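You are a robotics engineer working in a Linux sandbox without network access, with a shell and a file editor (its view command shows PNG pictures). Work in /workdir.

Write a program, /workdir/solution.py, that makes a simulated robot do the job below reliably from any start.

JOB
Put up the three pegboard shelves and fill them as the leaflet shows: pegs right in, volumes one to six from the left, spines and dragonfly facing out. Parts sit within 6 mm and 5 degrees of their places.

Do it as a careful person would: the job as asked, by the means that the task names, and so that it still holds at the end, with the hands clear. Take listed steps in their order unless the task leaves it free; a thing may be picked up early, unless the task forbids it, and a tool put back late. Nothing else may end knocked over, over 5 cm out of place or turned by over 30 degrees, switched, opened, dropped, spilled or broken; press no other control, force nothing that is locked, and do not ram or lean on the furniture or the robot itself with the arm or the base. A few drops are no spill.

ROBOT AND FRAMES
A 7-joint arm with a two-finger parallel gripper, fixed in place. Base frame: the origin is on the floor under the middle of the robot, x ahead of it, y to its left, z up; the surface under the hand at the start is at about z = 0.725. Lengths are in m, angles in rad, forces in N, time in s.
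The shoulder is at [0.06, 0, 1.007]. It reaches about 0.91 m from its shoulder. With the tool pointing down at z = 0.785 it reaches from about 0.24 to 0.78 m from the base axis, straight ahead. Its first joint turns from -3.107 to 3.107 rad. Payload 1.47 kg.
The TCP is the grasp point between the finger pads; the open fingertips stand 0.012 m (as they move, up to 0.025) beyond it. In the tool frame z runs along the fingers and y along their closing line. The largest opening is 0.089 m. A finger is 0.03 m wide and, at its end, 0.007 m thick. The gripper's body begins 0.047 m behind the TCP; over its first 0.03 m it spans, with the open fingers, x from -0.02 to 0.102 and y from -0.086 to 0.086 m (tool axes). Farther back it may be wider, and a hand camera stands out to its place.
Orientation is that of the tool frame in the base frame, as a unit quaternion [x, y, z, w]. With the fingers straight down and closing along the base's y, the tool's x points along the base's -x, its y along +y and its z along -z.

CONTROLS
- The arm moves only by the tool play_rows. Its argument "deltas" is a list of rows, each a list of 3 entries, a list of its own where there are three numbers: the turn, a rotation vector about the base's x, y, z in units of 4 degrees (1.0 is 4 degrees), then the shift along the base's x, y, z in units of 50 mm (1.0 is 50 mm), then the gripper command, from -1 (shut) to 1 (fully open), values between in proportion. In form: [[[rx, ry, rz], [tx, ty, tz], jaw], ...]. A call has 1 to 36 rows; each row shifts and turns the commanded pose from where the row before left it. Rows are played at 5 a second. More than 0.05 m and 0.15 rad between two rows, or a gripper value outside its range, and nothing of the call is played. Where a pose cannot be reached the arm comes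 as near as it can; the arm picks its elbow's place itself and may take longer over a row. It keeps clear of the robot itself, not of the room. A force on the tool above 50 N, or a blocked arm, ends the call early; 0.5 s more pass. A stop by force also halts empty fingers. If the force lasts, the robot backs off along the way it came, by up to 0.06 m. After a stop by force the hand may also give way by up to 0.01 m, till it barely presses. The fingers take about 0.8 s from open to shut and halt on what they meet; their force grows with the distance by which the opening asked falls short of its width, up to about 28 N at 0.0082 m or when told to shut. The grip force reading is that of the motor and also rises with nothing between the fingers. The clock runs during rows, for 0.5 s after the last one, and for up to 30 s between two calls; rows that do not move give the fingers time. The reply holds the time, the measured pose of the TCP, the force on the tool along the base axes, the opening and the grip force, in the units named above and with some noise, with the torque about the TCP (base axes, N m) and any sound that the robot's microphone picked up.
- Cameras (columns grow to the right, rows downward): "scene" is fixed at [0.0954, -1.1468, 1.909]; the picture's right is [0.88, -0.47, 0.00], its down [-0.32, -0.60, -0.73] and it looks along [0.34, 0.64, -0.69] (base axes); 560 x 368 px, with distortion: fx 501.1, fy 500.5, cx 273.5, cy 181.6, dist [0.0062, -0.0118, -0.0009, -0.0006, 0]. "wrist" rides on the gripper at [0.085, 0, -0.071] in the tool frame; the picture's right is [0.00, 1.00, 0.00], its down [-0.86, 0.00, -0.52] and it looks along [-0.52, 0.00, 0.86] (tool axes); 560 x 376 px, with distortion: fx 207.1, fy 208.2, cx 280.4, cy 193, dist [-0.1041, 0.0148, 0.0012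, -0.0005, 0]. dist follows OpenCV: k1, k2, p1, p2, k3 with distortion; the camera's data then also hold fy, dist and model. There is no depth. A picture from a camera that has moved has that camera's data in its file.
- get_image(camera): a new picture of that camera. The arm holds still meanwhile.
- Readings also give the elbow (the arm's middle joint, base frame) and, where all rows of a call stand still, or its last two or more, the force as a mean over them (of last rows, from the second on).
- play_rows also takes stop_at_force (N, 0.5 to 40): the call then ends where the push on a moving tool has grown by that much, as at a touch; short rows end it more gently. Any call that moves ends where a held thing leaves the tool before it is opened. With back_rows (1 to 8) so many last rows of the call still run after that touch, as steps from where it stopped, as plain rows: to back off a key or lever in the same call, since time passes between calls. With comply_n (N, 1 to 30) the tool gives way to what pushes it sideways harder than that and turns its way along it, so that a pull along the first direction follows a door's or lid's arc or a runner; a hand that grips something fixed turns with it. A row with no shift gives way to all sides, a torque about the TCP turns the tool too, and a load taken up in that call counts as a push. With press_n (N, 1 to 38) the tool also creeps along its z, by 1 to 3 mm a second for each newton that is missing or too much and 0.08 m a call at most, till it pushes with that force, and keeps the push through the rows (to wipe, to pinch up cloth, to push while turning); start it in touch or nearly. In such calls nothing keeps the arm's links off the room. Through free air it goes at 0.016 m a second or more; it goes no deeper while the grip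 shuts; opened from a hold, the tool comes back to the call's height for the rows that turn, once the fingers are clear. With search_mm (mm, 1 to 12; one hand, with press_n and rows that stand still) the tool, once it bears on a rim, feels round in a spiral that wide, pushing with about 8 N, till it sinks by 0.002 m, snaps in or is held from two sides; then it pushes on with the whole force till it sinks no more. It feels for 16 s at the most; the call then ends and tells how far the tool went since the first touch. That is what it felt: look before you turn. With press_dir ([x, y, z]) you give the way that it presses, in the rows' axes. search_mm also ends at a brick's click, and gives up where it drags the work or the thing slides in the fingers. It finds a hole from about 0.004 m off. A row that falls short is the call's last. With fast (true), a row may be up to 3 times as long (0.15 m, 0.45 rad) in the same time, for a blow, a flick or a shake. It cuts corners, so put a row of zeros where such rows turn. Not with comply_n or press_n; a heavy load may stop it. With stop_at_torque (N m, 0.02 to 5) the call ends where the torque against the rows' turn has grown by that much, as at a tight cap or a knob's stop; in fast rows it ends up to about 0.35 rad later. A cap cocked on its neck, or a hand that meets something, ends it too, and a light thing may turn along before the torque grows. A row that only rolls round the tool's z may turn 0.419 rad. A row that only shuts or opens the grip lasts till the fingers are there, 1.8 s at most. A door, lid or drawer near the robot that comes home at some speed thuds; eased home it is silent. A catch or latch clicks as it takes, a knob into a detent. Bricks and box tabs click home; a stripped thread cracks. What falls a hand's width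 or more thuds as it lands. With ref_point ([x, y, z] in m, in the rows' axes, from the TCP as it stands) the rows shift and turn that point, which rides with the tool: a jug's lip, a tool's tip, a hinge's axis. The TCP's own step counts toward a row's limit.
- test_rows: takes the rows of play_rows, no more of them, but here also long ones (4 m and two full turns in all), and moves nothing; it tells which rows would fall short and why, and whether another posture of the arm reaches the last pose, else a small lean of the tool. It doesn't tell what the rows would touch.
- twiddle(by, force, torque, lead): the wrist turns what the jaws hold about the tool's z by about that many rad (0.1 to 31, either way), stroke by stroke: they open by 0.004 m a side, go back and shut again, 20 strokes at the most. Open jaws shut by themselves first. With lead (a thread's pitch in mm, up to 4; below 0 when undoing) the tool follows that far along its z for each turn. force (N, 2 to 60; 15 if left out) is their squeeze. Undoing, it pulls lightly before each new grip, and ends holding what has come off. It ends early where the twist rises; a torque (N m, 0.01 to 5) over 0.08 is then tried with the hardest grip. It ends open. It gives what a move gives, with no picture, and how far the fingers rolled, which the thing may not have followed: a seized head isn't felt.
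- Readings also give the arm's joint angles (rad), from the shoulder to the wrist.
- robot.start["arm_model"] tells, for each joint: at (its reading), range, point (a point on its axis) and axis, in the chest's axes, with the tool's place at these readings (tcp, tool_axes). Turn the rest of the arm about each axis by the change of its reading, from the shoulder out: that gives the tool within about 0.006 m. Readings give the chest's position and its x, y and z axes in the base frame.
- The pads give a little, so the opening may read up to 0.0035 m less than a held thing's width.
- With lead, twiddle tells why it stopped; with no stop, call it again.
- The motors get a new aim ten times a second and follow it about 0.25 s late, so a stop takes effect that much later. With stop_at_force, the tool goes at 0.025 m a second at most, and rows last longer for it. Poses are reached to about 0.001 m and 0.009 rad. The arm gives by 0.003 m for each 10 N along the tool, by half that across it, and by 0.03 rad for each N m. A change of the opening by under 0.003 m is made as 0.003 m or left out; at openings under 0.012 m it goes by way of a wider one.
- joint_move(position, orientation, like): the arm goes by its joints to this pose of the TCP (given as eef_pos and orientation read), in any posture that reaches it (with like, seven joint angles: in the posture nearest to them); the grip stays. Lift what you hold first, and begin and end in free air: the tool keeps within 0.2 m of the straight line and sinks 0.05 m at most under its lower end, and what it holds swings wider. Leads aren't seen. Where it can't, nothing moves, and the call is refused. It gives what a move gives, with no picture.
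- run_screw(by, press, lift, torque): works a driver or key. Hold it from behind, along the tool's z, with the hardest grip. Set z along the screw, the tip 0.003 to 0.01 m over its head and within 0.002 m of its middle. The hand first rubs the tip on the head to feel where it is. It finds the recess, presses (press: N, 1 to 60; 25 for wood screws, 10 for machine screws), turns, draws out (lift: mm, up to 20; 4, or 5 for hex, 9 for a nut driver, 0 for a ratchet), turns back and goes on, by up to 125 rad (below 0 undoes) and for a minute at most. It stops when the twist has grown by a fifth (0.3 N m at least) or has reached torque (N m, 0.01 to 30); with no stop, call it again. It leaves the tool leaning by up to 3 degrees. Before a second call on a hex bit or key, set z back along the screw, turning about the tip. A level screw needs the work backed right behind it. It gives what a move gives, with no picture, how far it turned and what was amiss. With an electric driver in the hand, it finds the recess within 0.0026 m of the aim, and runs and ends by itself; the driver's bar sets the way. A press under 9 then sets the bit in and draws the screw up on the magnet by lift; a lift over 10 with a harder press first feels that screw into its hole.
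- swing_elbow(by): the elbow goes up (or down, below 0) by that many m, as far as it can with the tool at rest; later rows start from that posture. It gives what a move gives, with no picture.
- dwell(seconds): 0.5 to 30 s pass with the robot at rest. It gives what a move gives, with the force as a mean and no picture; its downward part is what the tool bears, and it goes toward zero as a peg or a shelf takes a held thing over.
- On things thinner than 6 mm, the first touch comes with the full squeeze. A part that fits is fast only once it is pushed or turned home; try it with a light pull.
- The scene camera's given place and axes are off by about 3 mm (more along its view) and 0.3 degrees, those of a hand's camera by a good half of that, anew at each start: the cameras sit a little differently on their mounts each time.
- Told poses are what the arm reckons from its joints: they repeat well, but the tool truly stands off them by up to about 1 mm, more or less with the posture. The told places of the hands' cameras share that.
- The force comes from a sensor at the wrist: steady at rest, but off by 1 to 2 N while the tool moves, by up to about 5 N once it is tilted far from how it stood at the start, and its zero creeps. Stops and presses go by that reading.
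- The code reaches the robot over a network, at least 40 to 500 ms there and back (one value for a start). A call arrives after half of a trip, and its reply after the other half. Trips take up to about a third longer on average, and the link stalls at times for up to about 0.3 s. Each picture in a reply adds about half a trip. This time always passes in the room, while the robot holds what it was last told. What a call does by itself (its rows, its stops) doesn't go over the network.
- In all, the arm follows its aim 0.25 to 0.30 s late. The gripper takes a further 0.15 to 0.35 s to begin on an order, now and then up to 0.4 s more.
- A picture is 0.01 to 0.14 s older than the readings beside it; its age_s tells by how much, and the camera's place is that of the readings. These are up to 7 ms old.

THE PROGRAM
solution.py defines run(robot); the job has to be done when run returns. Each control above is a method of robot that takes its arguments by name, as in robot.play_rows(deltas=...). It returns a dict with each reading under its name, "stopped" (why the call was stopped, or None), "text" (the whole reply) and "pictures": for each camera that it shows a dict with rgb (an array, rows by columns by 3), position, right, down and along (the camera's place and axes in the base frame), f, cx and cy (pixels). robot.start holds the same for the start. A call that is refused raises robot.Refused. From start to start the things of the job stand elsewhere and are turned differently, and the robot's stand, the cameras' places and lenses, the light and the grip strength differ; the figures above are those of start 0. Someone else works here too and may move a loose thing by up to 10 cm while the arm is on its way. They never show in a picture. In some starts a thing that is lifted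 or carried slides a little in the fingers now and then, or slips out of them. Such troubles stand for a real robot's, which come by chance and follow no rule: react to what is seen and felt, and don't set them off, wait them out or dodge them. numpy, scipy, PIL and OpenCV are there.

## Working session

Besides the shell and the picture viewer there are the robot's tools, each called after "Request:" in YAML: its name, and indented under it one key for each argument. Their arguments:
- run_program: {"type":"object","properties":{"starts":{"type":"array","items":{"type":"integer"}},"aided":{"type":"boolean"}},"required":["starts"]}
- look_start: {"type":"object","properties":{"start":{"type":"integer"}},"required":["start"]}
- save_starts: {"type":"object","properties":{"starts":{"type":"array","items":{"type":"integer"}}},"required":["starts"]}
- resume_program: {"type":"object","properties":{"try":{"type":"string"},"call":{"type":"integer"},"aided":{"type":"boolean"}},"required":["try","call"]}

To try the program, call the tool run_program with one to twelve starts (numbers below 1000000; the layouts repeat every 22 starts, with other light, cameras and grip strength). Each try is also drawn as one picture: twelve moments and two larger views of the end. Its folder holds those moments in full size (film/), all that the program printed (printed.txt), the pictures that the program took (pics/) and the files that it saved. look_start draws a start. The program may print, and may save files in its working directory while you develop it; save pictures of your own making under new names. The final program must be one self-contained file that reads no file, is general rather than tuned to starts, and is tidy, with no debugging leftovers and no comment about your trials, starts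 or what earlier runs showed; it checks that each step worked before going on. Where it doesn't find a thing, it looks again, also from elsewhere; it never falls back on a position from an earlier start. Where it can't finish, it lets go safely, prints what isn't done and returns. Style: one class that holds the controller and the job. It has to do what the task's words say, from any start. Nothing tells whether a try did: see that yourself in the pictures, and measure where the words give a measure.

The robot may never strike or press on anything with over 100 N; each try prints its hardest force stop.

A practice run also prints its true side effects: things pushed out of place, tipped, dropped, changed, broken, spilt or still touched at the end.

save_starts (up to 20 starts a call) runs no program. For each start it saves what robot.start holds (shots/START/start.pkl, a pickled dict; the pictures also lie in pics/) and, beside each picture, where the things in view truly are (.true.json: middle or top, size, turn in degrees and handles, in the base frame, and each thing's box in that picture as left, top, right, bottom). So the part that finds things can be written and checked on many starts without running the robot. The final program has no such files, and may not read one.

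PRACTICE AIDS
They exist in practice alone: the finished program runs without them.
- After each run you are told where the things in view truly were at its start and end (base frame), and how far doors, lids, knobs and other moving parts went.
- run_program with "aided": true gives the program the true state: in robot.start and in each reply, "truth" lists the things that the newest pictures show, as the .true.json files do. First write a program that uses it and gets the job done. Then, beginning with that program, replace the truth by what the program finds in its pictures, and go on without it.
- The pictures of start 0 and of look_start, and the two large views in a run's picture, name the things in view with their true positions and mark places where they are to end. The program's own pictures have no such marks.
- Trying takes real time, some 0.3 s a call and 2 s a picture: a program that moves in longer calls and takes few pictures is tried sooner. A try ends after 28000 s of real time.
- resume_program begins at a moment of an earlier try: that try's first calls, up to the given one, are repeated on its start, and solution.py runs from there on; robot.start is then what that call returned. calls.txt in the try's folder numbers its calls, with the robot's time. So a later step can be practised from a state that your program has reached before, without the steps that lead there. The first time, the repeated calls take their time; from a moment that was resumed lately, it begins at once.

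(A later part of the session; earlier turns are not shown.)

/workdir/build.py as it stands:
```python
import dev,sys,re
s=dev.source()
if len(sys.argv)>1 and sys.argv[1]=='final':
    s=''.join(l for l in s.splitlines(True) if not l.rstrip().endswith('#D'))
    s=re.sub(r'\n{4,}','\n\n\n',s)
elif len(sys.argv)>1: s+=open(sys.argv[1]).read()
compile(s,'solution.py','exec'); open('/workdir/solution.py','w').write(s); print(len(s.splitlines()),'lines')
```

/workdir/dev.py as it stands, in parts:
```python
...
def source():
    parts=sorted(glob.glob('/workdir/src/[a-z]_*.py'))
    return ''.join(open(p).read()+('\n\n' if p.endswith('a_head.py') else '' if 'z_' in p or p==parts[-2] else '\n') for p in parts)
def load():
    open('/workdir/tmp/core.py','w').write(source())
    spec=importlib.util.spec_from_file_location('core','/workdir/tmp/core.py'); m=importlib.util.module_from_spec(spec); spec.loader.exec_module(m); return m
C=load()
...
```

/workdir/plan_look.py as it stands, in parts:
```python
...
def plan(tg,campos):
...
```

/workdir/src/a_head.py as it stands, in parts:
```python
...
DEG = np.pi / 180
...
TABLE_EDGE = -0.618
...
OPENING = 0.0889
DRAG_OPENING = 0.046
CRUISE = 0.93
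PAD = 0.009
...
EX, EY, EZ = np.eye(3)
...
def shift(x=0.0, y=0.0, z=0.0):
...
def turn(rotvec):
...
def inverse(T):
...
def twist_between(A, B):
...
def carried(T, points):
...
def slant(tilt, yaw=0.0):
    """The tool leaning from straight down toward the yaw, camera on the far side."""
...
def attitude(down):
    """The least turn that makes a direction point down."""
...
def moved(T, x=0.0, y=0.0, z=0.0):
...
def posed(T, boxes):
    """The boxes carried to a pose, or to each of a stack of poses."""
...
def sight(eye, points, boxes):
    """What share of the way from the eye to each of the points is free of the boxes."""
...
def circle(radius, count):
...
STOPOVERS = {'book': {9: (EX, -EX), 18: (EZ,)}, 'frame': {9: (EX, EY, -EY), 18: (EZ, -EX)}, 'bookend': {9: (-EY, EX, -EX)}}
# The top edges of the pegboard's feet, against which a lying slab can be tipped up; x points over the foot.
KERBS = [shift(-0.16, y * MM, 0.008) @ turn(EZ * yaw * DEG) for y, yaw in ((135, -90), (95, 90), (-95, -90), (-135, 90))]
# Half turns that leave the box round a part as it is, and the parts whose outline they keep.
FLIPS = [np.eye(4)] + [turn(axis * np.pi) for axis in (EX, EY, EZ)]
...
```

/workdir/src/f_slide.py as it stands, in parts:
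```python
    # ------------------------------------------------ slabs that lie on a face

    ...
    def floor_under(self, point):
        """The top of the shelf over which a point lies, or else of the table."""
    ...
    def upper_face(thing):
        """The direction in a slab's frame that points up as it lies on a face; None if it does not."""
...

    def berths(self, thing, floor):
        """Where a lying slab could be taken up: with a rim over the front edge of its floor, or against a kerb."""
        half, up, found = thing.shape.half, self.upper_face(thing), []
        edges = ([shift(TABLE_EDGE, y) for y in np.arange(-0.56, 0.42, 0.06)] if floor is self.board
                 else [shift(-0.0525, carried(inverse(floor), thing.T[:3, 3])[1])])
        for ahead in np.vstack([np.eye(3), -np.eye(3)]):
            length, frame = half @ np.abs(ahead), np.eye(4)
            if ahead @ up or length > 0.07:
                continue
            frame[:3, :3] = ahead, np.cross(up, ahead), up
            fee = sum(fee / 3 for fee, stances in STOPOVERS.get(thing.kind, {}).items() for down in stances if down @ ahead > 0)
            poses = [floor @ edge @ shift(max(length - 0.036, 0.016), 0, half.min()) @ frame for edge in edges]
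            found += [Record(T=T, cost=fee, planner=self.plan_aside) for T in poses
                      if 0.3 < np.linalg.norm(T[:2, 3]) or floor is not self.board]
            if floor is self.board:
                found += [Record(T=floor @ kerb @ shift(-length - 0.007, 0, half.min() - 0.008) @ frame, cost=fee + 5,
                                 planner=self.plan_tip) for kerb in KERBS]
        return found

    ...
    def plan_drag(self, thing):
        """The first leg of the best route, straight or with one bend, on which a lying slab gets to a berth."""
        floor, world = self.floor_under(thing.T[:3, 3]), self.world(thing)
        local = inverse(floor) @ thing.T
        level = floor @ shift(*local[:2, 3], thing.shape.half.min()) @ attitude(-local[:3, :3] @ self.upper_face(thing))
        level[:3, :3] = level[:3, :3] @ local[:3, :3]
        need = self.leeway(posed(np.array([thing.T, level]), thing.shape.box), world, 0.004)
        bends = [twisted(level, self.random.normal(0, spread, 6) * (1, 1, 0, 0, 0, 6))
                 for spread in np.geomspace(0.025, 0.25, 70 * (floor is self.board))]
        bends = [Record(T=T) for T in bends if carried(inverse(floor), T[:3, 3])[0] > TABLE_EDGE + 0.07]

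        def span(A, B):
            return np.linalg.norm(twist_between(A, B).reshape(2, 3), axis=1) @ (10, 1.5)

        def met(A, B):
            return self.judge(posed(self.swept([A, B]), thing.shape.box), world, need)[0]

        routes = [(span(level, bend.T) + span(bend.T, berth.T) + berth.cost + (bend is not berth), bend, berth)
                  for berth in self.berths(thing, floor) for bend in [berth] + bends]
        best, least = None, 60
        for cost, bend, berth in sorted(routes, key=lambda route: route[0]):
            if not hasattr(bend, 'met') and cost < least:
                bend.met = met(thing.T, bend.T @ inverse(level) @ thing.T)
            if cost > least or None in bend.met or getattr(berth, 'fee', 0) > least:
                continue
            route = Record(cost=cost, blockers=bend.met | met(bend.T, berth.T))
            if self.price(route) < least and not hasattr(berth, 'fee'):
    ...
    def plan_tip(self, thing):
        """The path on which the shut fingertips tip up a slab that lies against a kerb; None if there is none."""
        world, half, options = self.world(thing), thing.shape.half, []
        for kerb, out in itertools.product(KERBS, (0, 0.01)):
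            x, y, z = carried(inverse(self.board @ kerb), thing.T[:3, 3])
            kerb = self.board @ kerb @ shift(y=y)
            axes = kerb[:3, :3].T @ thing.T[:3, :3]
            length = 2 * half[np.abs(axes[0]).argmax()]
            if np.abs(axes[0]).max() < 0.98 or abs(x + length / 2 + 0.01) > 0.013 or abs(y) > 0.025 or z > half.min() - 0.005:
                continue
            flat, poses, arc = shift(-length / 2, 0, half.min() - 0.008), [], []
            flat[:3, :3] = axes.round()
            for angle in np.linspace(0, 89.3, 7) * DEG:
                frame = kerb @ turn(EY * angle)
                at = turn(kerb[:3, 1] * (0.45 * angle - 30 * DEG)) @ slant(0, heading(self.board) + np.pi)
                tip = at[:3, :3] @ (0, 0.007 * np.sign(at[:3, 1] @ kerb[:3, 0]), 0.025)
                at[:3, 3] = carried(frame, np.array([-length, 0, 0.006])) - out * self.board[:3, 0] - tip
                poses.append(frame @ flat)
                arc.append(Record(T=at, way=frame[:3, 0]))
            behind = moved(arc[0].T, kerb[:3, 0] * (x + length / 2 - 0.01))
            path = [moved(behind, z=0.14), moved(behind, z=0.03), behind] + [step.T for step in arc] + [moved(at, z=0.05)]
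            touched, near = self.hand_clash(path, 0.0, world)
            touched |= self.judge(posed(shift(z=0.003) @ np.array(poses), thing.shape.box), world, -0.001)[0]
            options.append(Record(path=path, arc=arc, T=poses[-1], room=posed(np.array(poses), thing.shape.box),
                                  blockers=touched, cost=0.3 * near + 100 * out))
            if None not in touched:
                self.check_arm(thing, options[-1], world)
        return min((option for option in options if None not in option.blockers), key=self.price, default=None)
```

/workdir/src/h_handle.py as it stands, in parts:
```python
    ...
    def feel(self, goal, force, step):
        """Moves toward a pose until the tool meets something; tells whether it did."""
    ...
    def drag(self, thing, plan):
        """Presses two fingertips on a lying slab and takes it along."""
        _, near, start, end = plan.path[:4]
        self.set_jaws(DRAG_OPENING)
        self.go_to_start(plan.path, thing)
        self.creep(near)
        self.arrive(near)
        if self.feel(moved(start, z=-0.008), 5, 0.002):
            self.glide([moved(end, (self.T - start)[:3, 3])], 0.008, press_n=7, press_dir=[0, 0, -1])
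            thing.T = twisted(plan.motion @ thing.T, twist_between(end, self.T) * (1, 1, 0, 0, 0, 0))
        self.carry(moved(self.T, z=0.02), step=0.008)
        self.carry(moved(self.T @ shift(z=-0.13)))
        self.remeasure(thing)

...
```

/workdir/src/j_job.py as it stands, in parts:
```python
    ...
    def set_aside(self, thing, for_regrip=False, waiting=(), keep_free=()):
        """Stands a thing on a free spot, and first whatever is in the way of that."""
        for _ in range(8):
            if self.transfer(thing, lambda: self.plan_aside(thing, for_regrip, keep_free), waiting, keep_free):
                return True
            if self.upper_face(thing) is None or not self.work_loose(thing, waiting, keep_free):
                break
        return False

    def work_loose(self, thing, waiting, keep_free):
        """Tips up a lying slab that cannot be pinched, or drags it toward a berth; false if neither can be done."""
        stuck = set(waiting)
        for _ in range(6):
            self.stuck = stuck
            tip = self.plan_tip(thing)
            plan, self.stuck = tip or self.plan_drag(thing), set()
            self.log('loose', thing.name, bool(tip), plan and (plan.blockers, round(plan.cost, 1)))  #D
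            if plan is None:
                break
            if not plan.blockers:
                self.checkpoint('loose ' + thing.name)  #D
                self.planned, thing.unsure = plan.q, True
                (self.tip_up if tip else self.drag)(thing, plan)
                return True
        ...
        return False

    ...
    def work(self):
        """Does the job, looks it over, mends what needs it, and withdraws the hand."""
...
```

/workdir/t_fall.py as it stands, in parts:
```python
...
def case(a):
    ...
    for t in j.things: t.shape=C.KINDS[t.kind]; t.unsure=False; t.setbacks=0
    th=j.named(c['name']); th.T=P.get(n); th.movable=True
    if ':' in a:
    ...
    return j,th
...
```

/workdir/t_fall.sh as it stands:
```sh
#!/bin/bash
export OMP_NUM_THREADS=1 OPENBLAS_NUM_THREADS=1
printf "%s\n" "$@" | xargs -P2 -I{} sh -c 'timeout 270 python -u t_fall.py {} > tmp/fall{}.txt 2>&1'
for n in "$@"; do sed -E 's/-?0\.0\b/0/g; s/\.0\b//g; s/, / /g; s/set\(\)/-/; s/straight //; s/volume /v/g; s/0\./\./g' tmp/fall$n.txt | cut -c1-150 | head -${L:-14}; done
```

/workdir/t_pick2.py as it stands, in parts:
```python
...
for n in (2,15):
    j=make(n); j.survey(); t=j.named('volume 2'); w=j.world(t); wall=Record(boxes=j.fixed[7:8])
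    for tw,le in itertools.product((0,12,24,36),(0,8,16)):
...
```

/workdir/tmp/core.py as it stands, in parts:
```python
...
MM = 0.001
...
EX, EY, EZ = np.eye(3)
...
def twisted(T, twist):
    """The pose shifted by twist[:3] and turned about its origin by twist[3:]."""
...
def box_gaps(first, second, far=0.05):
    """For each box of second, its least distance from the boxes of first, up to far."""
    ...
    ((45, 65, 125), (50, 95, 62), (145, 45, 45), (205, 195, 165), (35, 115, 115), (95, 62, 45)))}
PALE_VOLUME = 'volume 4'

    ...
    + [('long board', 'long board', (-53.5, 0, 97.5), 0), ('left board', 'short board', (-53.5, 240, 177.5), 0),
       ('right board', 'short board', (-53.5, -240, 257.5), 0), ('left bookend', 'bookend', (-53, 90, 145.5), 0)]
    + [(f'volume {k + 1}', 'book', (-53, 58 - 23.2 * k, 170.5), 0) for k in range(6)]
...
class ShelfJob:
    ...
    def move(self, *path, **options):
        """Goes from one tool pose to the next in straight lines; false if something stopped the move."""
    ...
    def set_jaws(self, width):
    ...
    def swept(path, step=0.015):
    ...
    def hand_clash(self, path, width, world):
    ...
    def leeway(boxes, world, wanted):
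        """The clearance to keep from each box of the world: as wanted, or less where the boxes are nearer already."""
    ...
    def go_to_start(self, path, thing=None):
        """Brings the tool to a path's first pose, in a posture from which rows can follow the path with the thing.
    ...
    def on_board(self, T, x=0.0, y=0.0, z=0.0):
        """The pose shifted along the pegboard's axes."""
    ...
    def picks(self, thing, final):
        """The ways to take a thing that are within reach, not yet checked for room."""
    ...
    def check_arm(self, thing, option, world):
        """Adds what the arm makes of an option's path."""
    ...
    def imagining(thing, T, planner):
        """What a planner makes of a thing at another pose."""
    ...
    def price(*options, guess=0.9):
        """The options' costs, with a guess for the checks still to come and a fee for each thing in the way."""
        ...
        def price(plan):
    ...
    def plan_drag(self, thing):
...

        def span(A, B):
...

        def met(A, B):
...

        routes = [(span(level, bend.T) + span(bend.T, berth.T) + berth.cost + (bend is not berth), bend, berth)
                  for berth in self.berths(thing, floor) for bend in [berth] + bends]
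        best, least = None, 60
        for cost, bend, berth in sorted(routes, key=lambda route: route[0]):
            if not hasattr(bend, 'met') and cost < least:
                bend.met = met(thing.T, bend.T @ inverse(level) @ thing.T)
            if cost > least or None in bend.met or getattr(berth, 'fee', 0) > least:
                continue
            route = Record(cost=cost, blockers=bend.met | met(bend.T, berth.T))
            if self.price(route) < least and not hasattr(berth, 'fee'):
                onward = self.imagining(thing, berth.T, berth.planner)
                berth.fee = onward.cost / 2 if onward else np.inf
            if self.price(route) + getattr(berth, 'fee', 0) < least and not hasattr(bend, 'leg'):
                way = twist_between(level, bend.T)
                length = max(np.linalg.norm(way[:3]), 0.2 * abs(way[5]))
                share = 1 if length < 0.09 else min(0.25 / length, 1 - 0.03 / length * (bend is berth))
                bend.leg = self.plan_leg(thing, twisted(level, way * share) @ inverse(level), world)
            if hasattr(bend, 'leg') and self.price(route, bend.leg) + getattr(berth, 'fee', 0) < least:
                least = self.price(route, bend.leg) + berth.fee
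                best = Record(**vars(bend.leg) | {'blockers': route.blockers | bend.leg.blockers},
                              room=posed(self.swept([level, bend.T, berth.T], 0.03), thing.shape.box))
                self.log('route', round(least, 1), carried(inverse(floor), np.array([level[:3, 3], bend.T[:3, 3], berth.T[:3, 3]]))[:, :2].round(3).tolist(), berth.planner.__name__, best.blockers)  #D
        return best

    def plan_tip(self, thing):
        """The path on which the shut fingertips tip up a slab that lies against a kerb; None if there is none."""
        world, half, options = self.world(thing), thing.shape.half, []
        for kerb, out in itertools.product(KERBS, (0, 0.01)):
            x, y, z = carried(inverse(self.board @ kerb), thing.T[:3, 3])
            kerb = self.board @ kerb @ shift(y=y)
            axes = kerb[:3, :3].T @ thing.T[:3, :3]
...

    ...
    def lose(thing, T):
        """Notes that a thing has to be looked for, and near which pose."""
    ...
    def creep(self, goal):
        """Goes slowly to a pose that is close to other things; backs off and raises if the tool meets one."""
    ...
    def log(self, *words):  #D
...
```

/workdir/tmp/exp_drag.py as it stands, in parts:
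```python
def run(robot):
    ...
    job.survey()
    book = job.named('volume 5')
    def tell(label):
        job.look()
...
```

```bash
cd /workdir && python - <<'E'
def sub(f,a,b,n=1):
    s=open('src/'+f).read(); assert s.count(a)>=1,(f,a); assert n!=1 or s.count(a)==1,(f,a,s.count(a)); open('src/'+f,'w').write(s.replace(a,b))
s=open('src/f_slide.py').read()
a=s.index('    def berths('); b=s.index('        need = self.leeway(')
s=s[:a]+'''    def levelled(self, thing, floor):
        """The pose that a lying slab takes once it is off whatever props it up; other things keep theirs."""
        up, local = self.upper_face(thing), inverse(floor) @ thing.T
        if up is None:
            return thing.T
        local[:3] = np.c_[attitude(-local[:3, :3] @ up)[:3, :3] @ local[:3, :3], (*local[:2, 3], thing.shape.half.min())]
        return floor @ local

    def berths(self, thing, level, floor):
        """Where a thing could be taken up.

        That is anywhere near by, but a slab too wide to pinch needs a rim over its floor's front edge, or a kerb.
        """
        half, up, found = thing.shape.half, self.upper_face(thing), []
        if up is None or np.median(half) < OPENING / 2:
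            steps = np.vstack([circle(radius, 8) for radius in ((0.04, 0.08, 0.13) if floor is self.board else (0.025,))])
            return [Record(T=self.on_board(level, x, y), cost=10 * x, planner=self.plan_aside) for x, y in steps
                    if carried(inverse(self.board), level[:3, 3])[0] + x > TABLE_EDGE + 0.04]
        edges = ([shift(TABLE_EDGE, y) for y in np.arange(-0.56, 0.42, 0.06)] if floor is self.board
                 else [shift(-0.0525, carried(inverse(floor), level[:3, 3])[1])])
        for ahead in np.vstack([np.eye(3), -np.eye(3)]):
            length, frame = half @ np.abs(ahead), np.eye(4)
            if ahead @ up or length > 0.07:
                continue
            frame[:3, :3] = ahead, np.cross(up, ahead), up
            fee = sum(fee / 3 for fee, stances in STOPOVERS.get(thing.kind, {}).items() for down in stances if down @ ahead > 0)
            poses = [floor @ edge @ shift(max(length - 0.036, 0.016), 0, half.min()) @ frame for edge in edges]
            found += [Record(T=T, cost=fee, planner=self.plan_aside) for T in poses if np.linalg.norm(T[:2, 3]) > 0.3]
            if floor is self.board:
                found += [Record(T=floor @ kerb @ shift(-length - 0.007, 0, half.min() - 0.008) @ frame, cost=fee + 5,
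                                 planner=self.plan_tip) for kerb in KERBS]
        return found

    def plan_leg(self, thing, motion, world):
        """A path on which the fingertips, pressed on a thing's top, move it along its floor by a motion."""
        options, lying = [Record(blockers={None}, cost=0.0)], self.upper_face(thing) is not None
        way, opening = twist_between(thing.T, motion @ thing.T), 0.046 * lying
        bearing = np.arctan2(*(thing.T[:2, 3] + way[:2] / 2)[::-1]) - way[5] / 2
        for out, (tilt, roll) in itertools.product((0, 0.03)[:1 + lying], DRAG_LEANS):
            at, point = slant(tilt * DEG, bearing) @ turn(EZ * roll * DEG), thing.T[:3, 3] - out * self.board[:3, 0]
            point[2] += 0.2 - 0.3 * sight(point + 0.2 * EZ, point[None] - 0.1 * EZ, posed(thing.T, thing.shape.box))[0]
            at[:3, 3] = point - at[:3, :3] @ (-0.0155 * np.sign(tilt) * np.cos(roll * DEG), 0, 0.025 - 0.08 * opening)
            path = [moved(at @ shift(z=-0.13), z=0.02), moved(at, z=0.02), at, motion @ at]
            path += [motion @ T for T in path[1::-1]]
            touched, near = self.hand_clash(path, opening, world)
            options.append(Record(path=path, opening=opening, motion=motion, blockers=touched,
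                                  cost=0.3 * near + tilt / 40 + 60 * out))
            if None not in touched:
                self.check_arm(thing, options[-1], world)
                if self.price(options[-1]) < 2:
                    break
        return min(options, key=self.price)

    def plan_drag(self, thing):
        """The first leg of the best route, straight or with one bend, on which a thing can be dragged to a berth."""
        floor, world = self.floor_under(thing.T[:3, 3]), self.world(thing)
        level = self.levelled(thing, floor)
'''+s[b:]
s=s.replace("self.berths(thing, floor) for","self.berths(thing, level, floor) for")
s=s.replace("    # ------------------------------------------------ slabs that lie on a face","    # ------------------------------------------- things that cannot be pinched")
s=s.replace("        for kerb, out in itertools.product(KERBS, (0, 0.01)):","        for kerb, out in itertools.product(KERBS, (0, 0.01)) if self.upper_face(thing) is not None else ():")
open('src/f_slide.py','w').write(s)
sub('a_head.py','DRAG_OPENING = 0.046\n','')
sub('a_head.py','''# Half turns that leave''','''# How the tool may lean and be rolled, in degrees, as it drags a thing.
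DRAG_LEANS = ((0, 0), (20, 0), (0, 180), (20, 180), (40, 0), (55, 0), (68, 0))
# Half turns that leave''')
sub('h_handle.py','''        """Presses two fingertips on a lying slab and takes it along."""
        _, near, start, end = plan.path[:4]
        self.set_jaws(DRAG_OPENING)''','''        """Presses the fingertips on a thing and takes it along."""
        _, near, start, end = plan.path[:4]
        self.set_jaws(plan.opening)''')
sub('h_handle.py','if self.feel(moved(start, z=-0.008), 5, 0.002):','if self.feel(moved(start, z=-0.014), 5, 0.002):')
sub('j_job.py','if self.upper_face(thing) is None or not self.work_loose(','if thing.T[2, 2] > 0.99 and not thing.unsure or not self.work_loose(')
sub('j_job.py','"""Tips up a lying slab that cannot be pinched, or drags it toward a berth;','"""Tips up a fallen thing that cannot be pinched, or drags it toward a berth;')
s=open('t_fall.py').read()
s=s.replace("th.movable=True","th.movable=th.unsure=True")
open('t_fall.py','w').write(s)
E
time L=16 ./t_fall.sh 53 24:-140,0,20 24:-250,280,70 24:-450,-450,0 24:-420,100,40 24:-265,0,0,5,17
```

```text
Traceback (most recent call last):
  File "/workdir/t_fall.py" line 2 in <module>
    from t_plan import *
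  File "/workdir/t_plan.py" line 28 in <module>
    class J(C.ShelfJob):
            ^^^^^^^^^^
AttributeError: module 'core' has no attribute 'ShelfJob'
== 24:-140,0,20 v2 [-14.    .   11.] [ . -1.  .]
  1 v2 None
  2 loose v2 False None
FAILED there is no way to take the v2 to its place 2
== 24:-250,280,70 v2 [-25.  28.   11.] [ . -1.  .]
  1 v2 None
  3 route 17.4 [[-.25 .28] [-.589 .28] [-.589 .28]] plan_aside {'right bookend'}
  16 route 8.2 [[-.25 .28] [-.285 .324] [-.589 .28]] plan_aside -
  16 loose v2 False (- np.float64(.2))
  16 v2 None
  26 route 23.3 [[-.285 .324] [-.589 .34] [-.589 .34]] plan_aside {'vase'}
  30 route 18.3 [[-.285 .324] [-.589 .28] [-.589 .28]] plan_aside {'right bookend'}
  37 route 17.2 [[-.285 .324] [-.292 .312] [-.589 .28]] plan_aside {'right bookend'}
  37 route 8.3 [[-.285 .324] [-.293 .335] [-.589 .28]] plan_aside -
  37 loose v2 False (- np.float64(0))
  37 v2 None
  48 route 23.8 [[-.293 .335] [-.589 .34] [-.589 .34]] plan_aside {'vase'}
  52 route 16.7 [[-.293 .335] [-.589 .28] [-.589 .28]] plan_aside {'vase'}
  59 route 7.3 [[-.293 .335] [-.312 .329] [-.589 .28]] plan_aside -
  59 loose v2 False (- np.float64(.1))
== 24:-450,-450,0 v2 [-45. -45.   11.] [ . -1.  .]
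  1 v2 None
  2 route 7.4 [[-.45 -.45] [-.589 -.44] [-.589 -.44]] plan_aside -
  2 route 6.6 [[-.45 -.45] [-.589 -.38] [-.589 -.38]] plan_aside -
  23 loose v2 False (- np.float64(.9))
  24 v2 None
  25 route 3 [[-.561 -.394] [-.589 -.38] [-.589 -.38]] plan_aside -
  26 loose v2 False (- np.float64(.4))
  28 v2 - 2.5 [.345 -.361] aside [0 0 0] [0 0 1] .016 [0 0 65] [1 0 0]
  28 v2 - 2.1 [.761 .085]  [0 0 0] [0 0 1] .016 [-37 0 34] [.19 -.24 -.95]
OK 103 29
== 24:-420,100,40 v2 [-42.  10.   11.] [ . -1.  .]
  1 v2 None
  8 route 6.6 [[-.42 .1] [-.589 .28] [-.589 .28]] plan_aside -
  21 loose v2 False (- np.float64(.2))
  23 v2 - 7.6 [.345 -.361] aside [40 0 0] [0 0 1] .036 [0 0 73] [.76 -.08 -.64]
  24 v2 - 3 [.761 .085]  [0 0 0] [0 0 1] .016 [-40 0 34] [.31 -.39 -.87]
OK 87 25
== 24:-265,0,0,5,17 v2 [-265.    .   28.] [ . -1.  .]
  1 v2 - 9.9 [.345 -.361] aside [40 0 0] [0 0 1] .025 [0 0 79] [0 -.77 -.64]
  2 v2 - 2.9 [.761 .085]  [0 0 0] [0 0 1] .016 [-40 0 34] [.31 -.39 -.87]
OK 58 3
real	2m44.153s
user	3m40.997s
sys	0m1.498s
```

```bash
cd /workdir && python - <<'E'
def sub(f,a,b,n=1):
    s=open('src/'+f).read(); assert s.count(a)>=1,(f,a); assert n!=1 or s.count(a)==1,(f,a,s.count(a)); open('src/'+f,'w').write(s.replace(a,b))
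s=open('dev.py').read()
s=s.replace("open('/workdir/tmp/core.py','w').write(source())","open(f'/workdir/tmp/core{os.getpid()}.tmp','w').write(source()); os.replace(f'/workdir/tmp/core{os.getpid()}.tmp','/workdir/tmp/core.py')")
open('dev.py','w').write(s)
s=open('src/f_slide.py').read()
a=s.index('        routes = [(span('); b=s.index('    def plan_tip(')
s=s[:a]+'''        routes = [(span(level, bend.T) + span(bend.T, berth.T) + berth.cost + (bend is not berth), bend, berth)
                  for berth in self.berths(thing, level, floor) for bend in [berth] + bends]
        best, least = None, 60
        for cost, bend, berth in sorted(routes, key=lambda route: route[0]):
            if cost + getattr(berth, 'fee', 3) > least:
                continue
            if not hasattr(bend, 'met'):
                bend.met = met(thing.T, bend.T @ inverse(level) @ thing.T)
            route = Record(cost=cost, blockers=bend.met if None in bend.met else bend.met | met(bend.T, berth.T))
            if bend is not berth and None not in route.blockers:
                hand = [shift(T[:3, 3] + 0.035 * EZ) @ slant(0, np.arctan2(T[1, 3], T[0, 3])) for T in (bend.T, berth.T)]
                route.blockers |= self.hand_clash(hand, 0.05, world)[0] - {None}
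            if self.price(route) + getattr(berth, 'fee', 3) > least:
                continue
            if not hasattr(berth, 'fee'):
                onward = self.imagining(thing, berth.T, berth.planner)
                berth.fee = onward.cost / 2 if onward else np.inf
            if not hasattr(bend, 'leg') and berth.fee < least:
                way = twist_between(level, bend.T)
                length = max(np.linalg.norm(way[:3]), 0.2 * abs(way[5]))
                share = 1 if length < 0.09 else min(0.25 / length, 1 - 0.03 / length * (bend is berth))
                bend.leg = self.plan_leg(thing, twisted(level, way * share) @ inverse(level), world)
            if berth.fee < least and self.price(route, bend.leg) + berth.fee < least:
                least = self.price(route, bend.leg) + berth.fee
                best = Record(**vars(bend.leg) | {'blockers': route.blockers | bend.leg.blockers},
                              room=posed(self.swept([level, bend.T, berth.T], 0.03), thing.shape.box))
                self.log('route', round(least, 1), carried(inverse(floor), np.array([level[:3, 3], bend.T[:3, 3], berth.T[:3, 3]]))[:, :2].round(3).tolist(), berth.planner.__name__, best.blockers)  #D
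        return best

'''+s[b:]
open('src/f_slide.py','w').write(s)
E
cat > t_dbg.py <<'E'
from t_fall import *
j,th=case('24:-140,0,20'); w=j.world(th); lv=j.levelled(th,j.board)
names=[str(i) for i in range(len(j.fixed))]+[t.name for t in j.things if t.T is not None and t is not th]
old=j.judge
def judge(b,world,need=0.0):
    g=C.box_gaps(b,world.boxes,np.max(need)+.015)-need
    print('   ',[(names[k],round(g[k]*1000,1)) for k in np.nonzero(g<0)[0]]); return old(b,world,need)
j.judge=judge
for i,b in enumerate(j.fixed[11:17]): print(i+11,(C.carried(C.inverse(j.board),b[:3,3])*1000).round(),(b[3,:3]*1000).round())
for b in j.berths(th,lv,j.board):
    if b.planner.__name__=='plan_tip' and abs(C.carried(C.inverse(j.board),b.T[:3,3])[1])<.1 and b.cost<6:
        print((C.carried(C.inverse(j.board),b.T[:3,3])*1000).round(),b.cost); j.check_arm=lambda *a:print('arm'); print(j.imagining(th,b.T,j.plan_tip) is not None)
E
timeout 100 python t_dbg.py | cut -c1-150 | head -40
```

```text
11 [-305.  109.    9.] [ 7. 27.  8.]
12 [-225.  109.    9.] [ 7. 27.  8.]
13 [-225.   62.    9.] [ 7. 27.  8.]
14 [-305.   62.    9.] [ 7. 27.  8.]
15 [-225.   12.    9.] [ 7. 27.  8.]
16 [-305.   12.    9.] [ 7. 27.  8.]
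[-160.   23.   11.] 5
    [('peg 4', np.float64(-4.1)), ('long board', np.float64(-9.5))]
    [('5', np.float64(-0.0))]
    [('peg 4', np.float64(-4.1))]
    [('5', np.float64(-0.0))]
False
[-160.  -23.   11.] 5
    [('peg 3', np.float64(-4.1)), ('long board', np.float64(-10.7))]
    []
    [('peg 3', np.float64(-4.1)), ('long board', np.float64(-0.7))]
    []
False
```

```bash
cd /workdir && sed -i 's/itertools.product(KERBS, (0, 0.01))/itertools.product(KERBS, (0.008, 0.016, 0.024))/; s/thing.shape.box), world, -0.001)\[0\]/thing.shape.box), world, -0.002)[0]/' src/f_slide.py && sed -i 's/KERBS = \[shift(-0.16,/KERBS = [shift(-0.162,/' src/a_head.py && time L=12 ./t_fall.sh 53 24:-140,0,20 24:-250,280,70 24:-70,10,90  24:-120,240,20 25:-55,-40,0,5,106
```

```text
== 53 frame [-101.  198.   34.] [ .  1. -.]
  1 frame None
  1 route 3.5 [[-.101 .198] [-.181 .198] [-.181 .198]] plan_aside -
  2 route 2.7 [[-.101 .198] [-.231 .198] [-.231 .198]] plan_aside -
  3 loose frame False (- np.float64(2))
  5 frame - 1.6 [.374 -.511] aside [0 0 0] [0 0 1] .016 [0 9 2] [.01 -.26 -.97]
  6 frame - 2.6 [.776 .32]  [0 0 0] [0 0 1] .016 [-5 0 2] [.41 -.67 -.62]
OK 80 7
== 24:-140,0,20 v2 [-14.    .   11.] [ . -1.  .]
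  1 v2 None
  1 route 8.4 [[-.14 0] [-.162 -.023] [-.162 -.023]] plan_tip -
  1 loose v2 False (- np.float64(.9))
  2 v2 None
  2 loose v2 True (- np.float64(3.9))
  4 v2 - 3.4 [.345 -.361] aside [0 0 0] [0 0 1] .016 [0 0 29] [0 -.01 -1]
  5 v2 - 3.9 [.761 .085]  [0 0 0] [0 0 1] .016 [-40 0 34] [.31 -.39 -.87]
OK 97 6
== 24:-250,280,70 v2 [-25.  28.   11.] [ . -1.  .]
  1 v2 None
  3 route 17.4 [[-.25 .28] [-.589 .28] [-.589 .28]] plan_aside {'right bookend'}
  17 loose v2 False ({'right bookend'} np.float64(.6))
  17 right bookend - 3.2 [.375 -.361] aside [0 0 0] [0 0 1] .016 [0 -4 5] [0 0 -1]
  26 route 8.2 [[-.25 .28] [-.589 .28] [-.589 .28]] plan_aside -
  38 loose v2 False (- np.float64(.5))
  39 v2 None
  45 route 4.6 [[-.5 .28] [-.589 .28] [-.589 .28]] plan_aside -
  55 loose v2 False (- np.float64(.1))
  59 v2 - 7.7 [.463 .27] aside [40 0 0] [0 0 1] .043 [0 0 65] [.77 0 -.64]
  61 v2 - 4.2 [.761 .085]  [0 0 0] [0 0 1] .016 [-40 0 34] [.42 .28 -.87]
== 24:-70,10,90 v2 [-7.  1.  11.] [ . -1.  .]
  1 v2 None
  2 loose v2 False None
FAILED there is no way to take the v2 to its place 2
== 24:-120,240,20 v2 [-12.  24.   11.] [ . -1.  .]
  1 v2 None
  8 route 23.2 [[-.12 .24] [-.589 .28] [-.589 .28]] plan_aside {'right bookend'}
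  9 route 22.3 [[-.12 .24] [-.14 .236] [-.589 .28]] plan_aside {'right bookend'}
  43 loose v2 False ({'right bookend'} np.float64(2.3))
  43 right bookend - 2.8 [.375 -.361] aside [0 0 0] [0 0 1] .016 [0 -4 5] [0 0 -1]
  53 route 15.1 [[-.12 .24] [-.589 .28] [-.589 .28]] plan_aside -
  53 route 15 [[-.12 .24] [-.124 .241] [-.589 .28]] plan_aside -
  54 route 13.8 [[-.12 .24] [-.184 .284] [-.589 .28]] plan_aside -
  84 loose v2 False (- np.float64(2.3))
  84 v2 None
  91 route 1.2 [[-.184 .284] [-.589 .28] [-.589 .28]] plan_aside -
== 25:-55,-40,0,5,106 v3 [-55. -4. 117.] [ . -1.  .]
  1 v3 None
  6 route 9.7 [[-.001 -.039] [-.036 -.039] [-.036 -.039]] plan_aside -
  6 loose v3 False (- np.float64(1.3))
  13 v3 - 11 [.345 -.511] aside [0 0 0] [0 0 1] .016 [-45 0 0] [1 .01 0]
  14 v3 - 1.3 [.761 .062]  [0 0 0] [0 0 1] .016 [-40 0 34] [-.14 -.48 -.87]
OK 76 15
real	2m31.011s
user	3m52.219s
sys	0m0.743s
```

```bash
cd /workdir && python - <<'E'
def sub(f,a,b,n=1):
    s=open('src/'+f).read(); assert s.count(a)>=1,(f,a); assert n!=1 or s.count(a)==1,(f,a,s.count(a)); open('src/'+f,'w').write(s.replace(a,b))
s=open('src/f_slide.py').read()
s=s.replace('planner=self.plan_aside','planner=self.plan_take')
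s=s.replace('''    def berths(self''','''    def plan_take(self, thing):
        """One of the easier picks of a thing that pass all their checks, or None."""
        world, effort = self.world(thing), 0
        for pick in sorted(self.picks(thing, False), key=self.price):
            while pick.checks and None not in pick.blockers:
                effort += len(pick.checks) == 1
                pick.checks.pop(0)(thing, pick, world)
            if None not in pick.blockers or effort > 15:
                return None if None in pick.blockers else pick
        return None

    def berths(self''')
s=s.replace('''        for out, (tilt, roll) in itertools.product((0, 0.03)[:1 + lying], DRAG_LEANS):''','''        rim = (thing.shape.half / (np.abs(self.board[:3, 0] @ thing.T[:3, :3]) + 1e-9)).min() - 0.012
        for out, (tilt, roll) in itertools.product((0, rim / 2, rim)[:1 + 2 * lying], DRAG_LEANS):''')
s=s.replace('''thing.shape.box), world, 0.004)
''','''thing.shape.box), world, 0.004)
        need[:len(self.fixed)] = np.minimum(need[:len(self.fixed)], -0.004)
''')
s=s.replace("berth.fee = onward.cost / 2 if onward else np.inf","berth.fee = self.price(onward) / 2 if onward else np.inf")
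open('src/f_slide.py','w').write(s)
E
cat > x_flat.py <<'E'


SCENES = {
    0: {'left bookend': (-420, -100, 0, 50), 'volume 1': (-160, 55, 1, 25), 'volume 2': (-165, -50, -1, 25), 'volume 3': (-420, -350, 1, 25),
        'volume 4': (-265, 60, 1, 25), 'volume 5': 'near', 'volume 6': (-280, 340, 1, 25), 'frame': (-400, 0, 1, 40)},
    1: {'volume 1': 'near', 'volume 2': (-170, 50, 1, 25), 'volume 3': (-190, 0, 1, 25), 'volume 4': (-160, 290, 1, 25),
        'volume 5': (-430, 150, 1, 25), 'volume 6': (-170, -50, -1, 25), 'right bookend': 'near', 'frame': 'near'}}


class Dropper(ShelfJob):
    def put_down(self, thing, place, targets):
        scene = None if place.spare else self.scenes.pop(thing.name, None)
        if scene is None:
            return super().put_down(thing, place, targets)
        if scene == 'near':
            at = self.on_board(place.T, -0.05, -0.02, 0.04) @ inverse(thing.grip)
            far = place.path[0]
        else:
            x, y, side, angle = scene
            T = self.board @ shift(x * MM, y * MM, thing.shape.half[2] + 0.035) @ turn((EX * side if side and thing.kind == 'book' else EY) * angle * DEG)
            at = T @ inverse(thing.grip)
            far = self.on_board(at, -0.05, 0, 0.12)
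        self.go_to_start([far, at])
        self.creep(at)
        self.set_jaws(OPENING)
        self.held = None
        self.lose(thing, self.T @ thing.grip)
        self.move(far)
        raise RuntimeError('dropped ' + thing.name)


def run(robot):
    np.set_printoptions(suppress=True, linewidth=200)
    job = Dropper(robot)
    job.scenes = SCENES[int(abs(robot.start['eef_pos'][0] - 0.391) + abs(robot.start['eef_pos'][2] - 1.1621) > 0.001)]
    import builtins
    real = builtins.print
    builtins.print = lambda *a, **k: real(*a, **k) if k else None
    job.work()
E
time L=12 ./t_fall.sh 24:-70,10,90 24:-120,240,20;  python build.py x_flat.py
```

```text
== 24:-70,10,90 v2 [-7.  1.  11.] [ . -1.  .]
  1 v2 None
  2 route 15.7 [[-.07 .01] [-.162 .023] [-.162 .023]] plan_tip -
  4 loose v2 False (- np.float64(5.4))
  5 v2 None
  5 route 8.2 [[-.143 .02] [-.162 .023] [-.162 .023]] plan_tip -
  5 loose v2 False (- np.float64(.6))
  6 v2 None
  6 loose v2 True (- np.float64(3.5))
  7 v2 - 3.5 [.345 -.361] aside [0 0 0] [0 0 1] .016 [0 0 29] [0 .01 -1]
  8 v2 - 2.6 [.761 .085]  [0 0 0] [0 0 1] .016 [-40 0 34] [.31 -.39 -.87]
OK 122 9
== 24:-120,240,20 v2 [-12.  24.   11.] [ . -1.  .]
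  1 v2 None
  3 route 22.1 [[-.12 .24] [-.589 .28] [-.589 .28]] plan_take {'right bookend'}
  4 route 21.8 [[-.12 .24] [-.192 .253] [-.589 .28]] plan_take {'right bookend'}
  5 route 21.2 [[-.12 .24] [-.14 .236] [-.589 .28]] plan_take {'right bookend'}
  20 loose v2 False ({'right bookend'} np.float64(2.3))
  20 right bookend - 2.9 [.375 -.361] aside [0 0 0] [0 0 1] .016 [0 -4 5] [0 0 -1]
  24 route 11 [[-.12 .24] [-.589 .28] [-.589 .28]] plan_take -
  25 route 11 [[-.12 .24] [-.135 .24] [-.589 .28]] plan_take -
  36 loose v2 False (- np.float64(2.2))
  37 v2 None
  40 route 1.2 [[-.135 .24] [-.589 .28] [-.589 .28]] plan_take -
2646 lines
real	1m11.591s
user	1m20.078s
sys	0m0.297s
```

```bash
cd /workdir && ls && wc -l src/*.py && cat x_flat.py
```

```text
build.py
dev.py
ev.sh
fuse0.py
kin.py
leaf_stack.py
leaf_stack2.py
lg.sh
lib_explore.py
meas1.py
meas2.py
meas3.py
mk_carries.py
mk_grips.py
mk_layouts.py
mk_seeks.py
mont.py
old
pics
plan_all.sh
plan_leaf.py
plan_look.py
plot.py
resume.py
runs
shots
solution.py
src
start0
t_arm.py
t_be.py
t_be2.py
t_cal.py
t_cal2.py
t_dbg.py
t_dbg2.py
t_det.py
t_edge.py
t_faces.py
t_faces2.py
t_fall.py
t_fall.sh
t_furn.py
t_grip.py
t_pick.py
t_pick2.py
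t_pick3.py
t_plan.py
t_push.py
t_seek.py
t_seek.sh
t_seek2.py
t_seekv.py
t_stat.py
t_track.py
t_track.sh
tmp
viz.py
x_drop.py
x_flat.py
x_mu.py
   493 src/a_head.py
   359 src/b_init.py
   201 src/c_vision.py
   132 src/d_search.py
   213 src/d_seek.py
    99 src/e_survey.py
   329 src/f_plan.py
   158 src/f_slide.py
   143 src/g_check.py
   232 src/h_handle.py
   192 src/j_job.py
    39 src/y_dev.py
     5 src/z_tail.py
  2595 total


SCENES = {
    0: {'left bookend': (-420, -100, 0, 50), 'volume 1': (-160, 55, 1, 25), 'volume 2': (-165, -50, -1, 25), 'volume 3': (-420, -350, 1, 25),
        'volume 4': (-265, 60, 1, 25), 'volume 5': 'near', 'volume 6': (-280, 340, 1, 25), 'frame': (-400, 0, 1, 40)},
    1: {'volume 1': 'near', 'volume 2': (-170, 50, 1, 25), 'volume 3': (-190, 0, 1, 25), 'volume 4': (-160, 290, 1, 25),
        'volume 5': (-430, 150, 1, 25), 'volume 6': (-170, -50, -1, 25), 'right bookend': 'near', 'frame': 'near'}}


class Dropper(ShelfJob):
    def put_down(self, thing, place, targets):
        scene = None if place.spare else self.scenes.pop(thing.name, None)
        if scene is None:
            return super().put_down(thing, place, targets)
        if scene == 'near':
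            at = self.on_board(place.T, -0.05, -0.02, 0.04) @ inverse(thing.grip)
            far = place.path[0]
        else:
            x, y, side, angle = scene
            T = self.board @ shift(x * MM, y * MM, thing.shape.half[2] + 0.035) @ turn((EX * side if side and thing.kind == 'book' else EY) * angle * DEG)
            at = T @ inverse(thing.grip)
            far = self.on_board(at, -0.05, 0, 0.12)
        self.go_to_start([far, at])
        self.creep(at)
        self.set_jaws(OPENING)
        self.held = None
        self.lose(thing, self.T @ thing.grip)
        self.move(far)
        raise RuntimeError('dropped ' + thing.name)


def run(robot):
    np.set_printoptions(suppress=True, linewidth=200)
    job = Dropper(robot)
    job.scenes = SCENES[int(abs(robot.start['eef_pos'][0] - 0.391) + abs(robot.start['eef_pos'][2] - 1.1621) > 0.001)]
    import builtins
    real = builtins.print
    builtins.print = lambda *a, **k: real(*a, **k) if k else None
    job.work()
```

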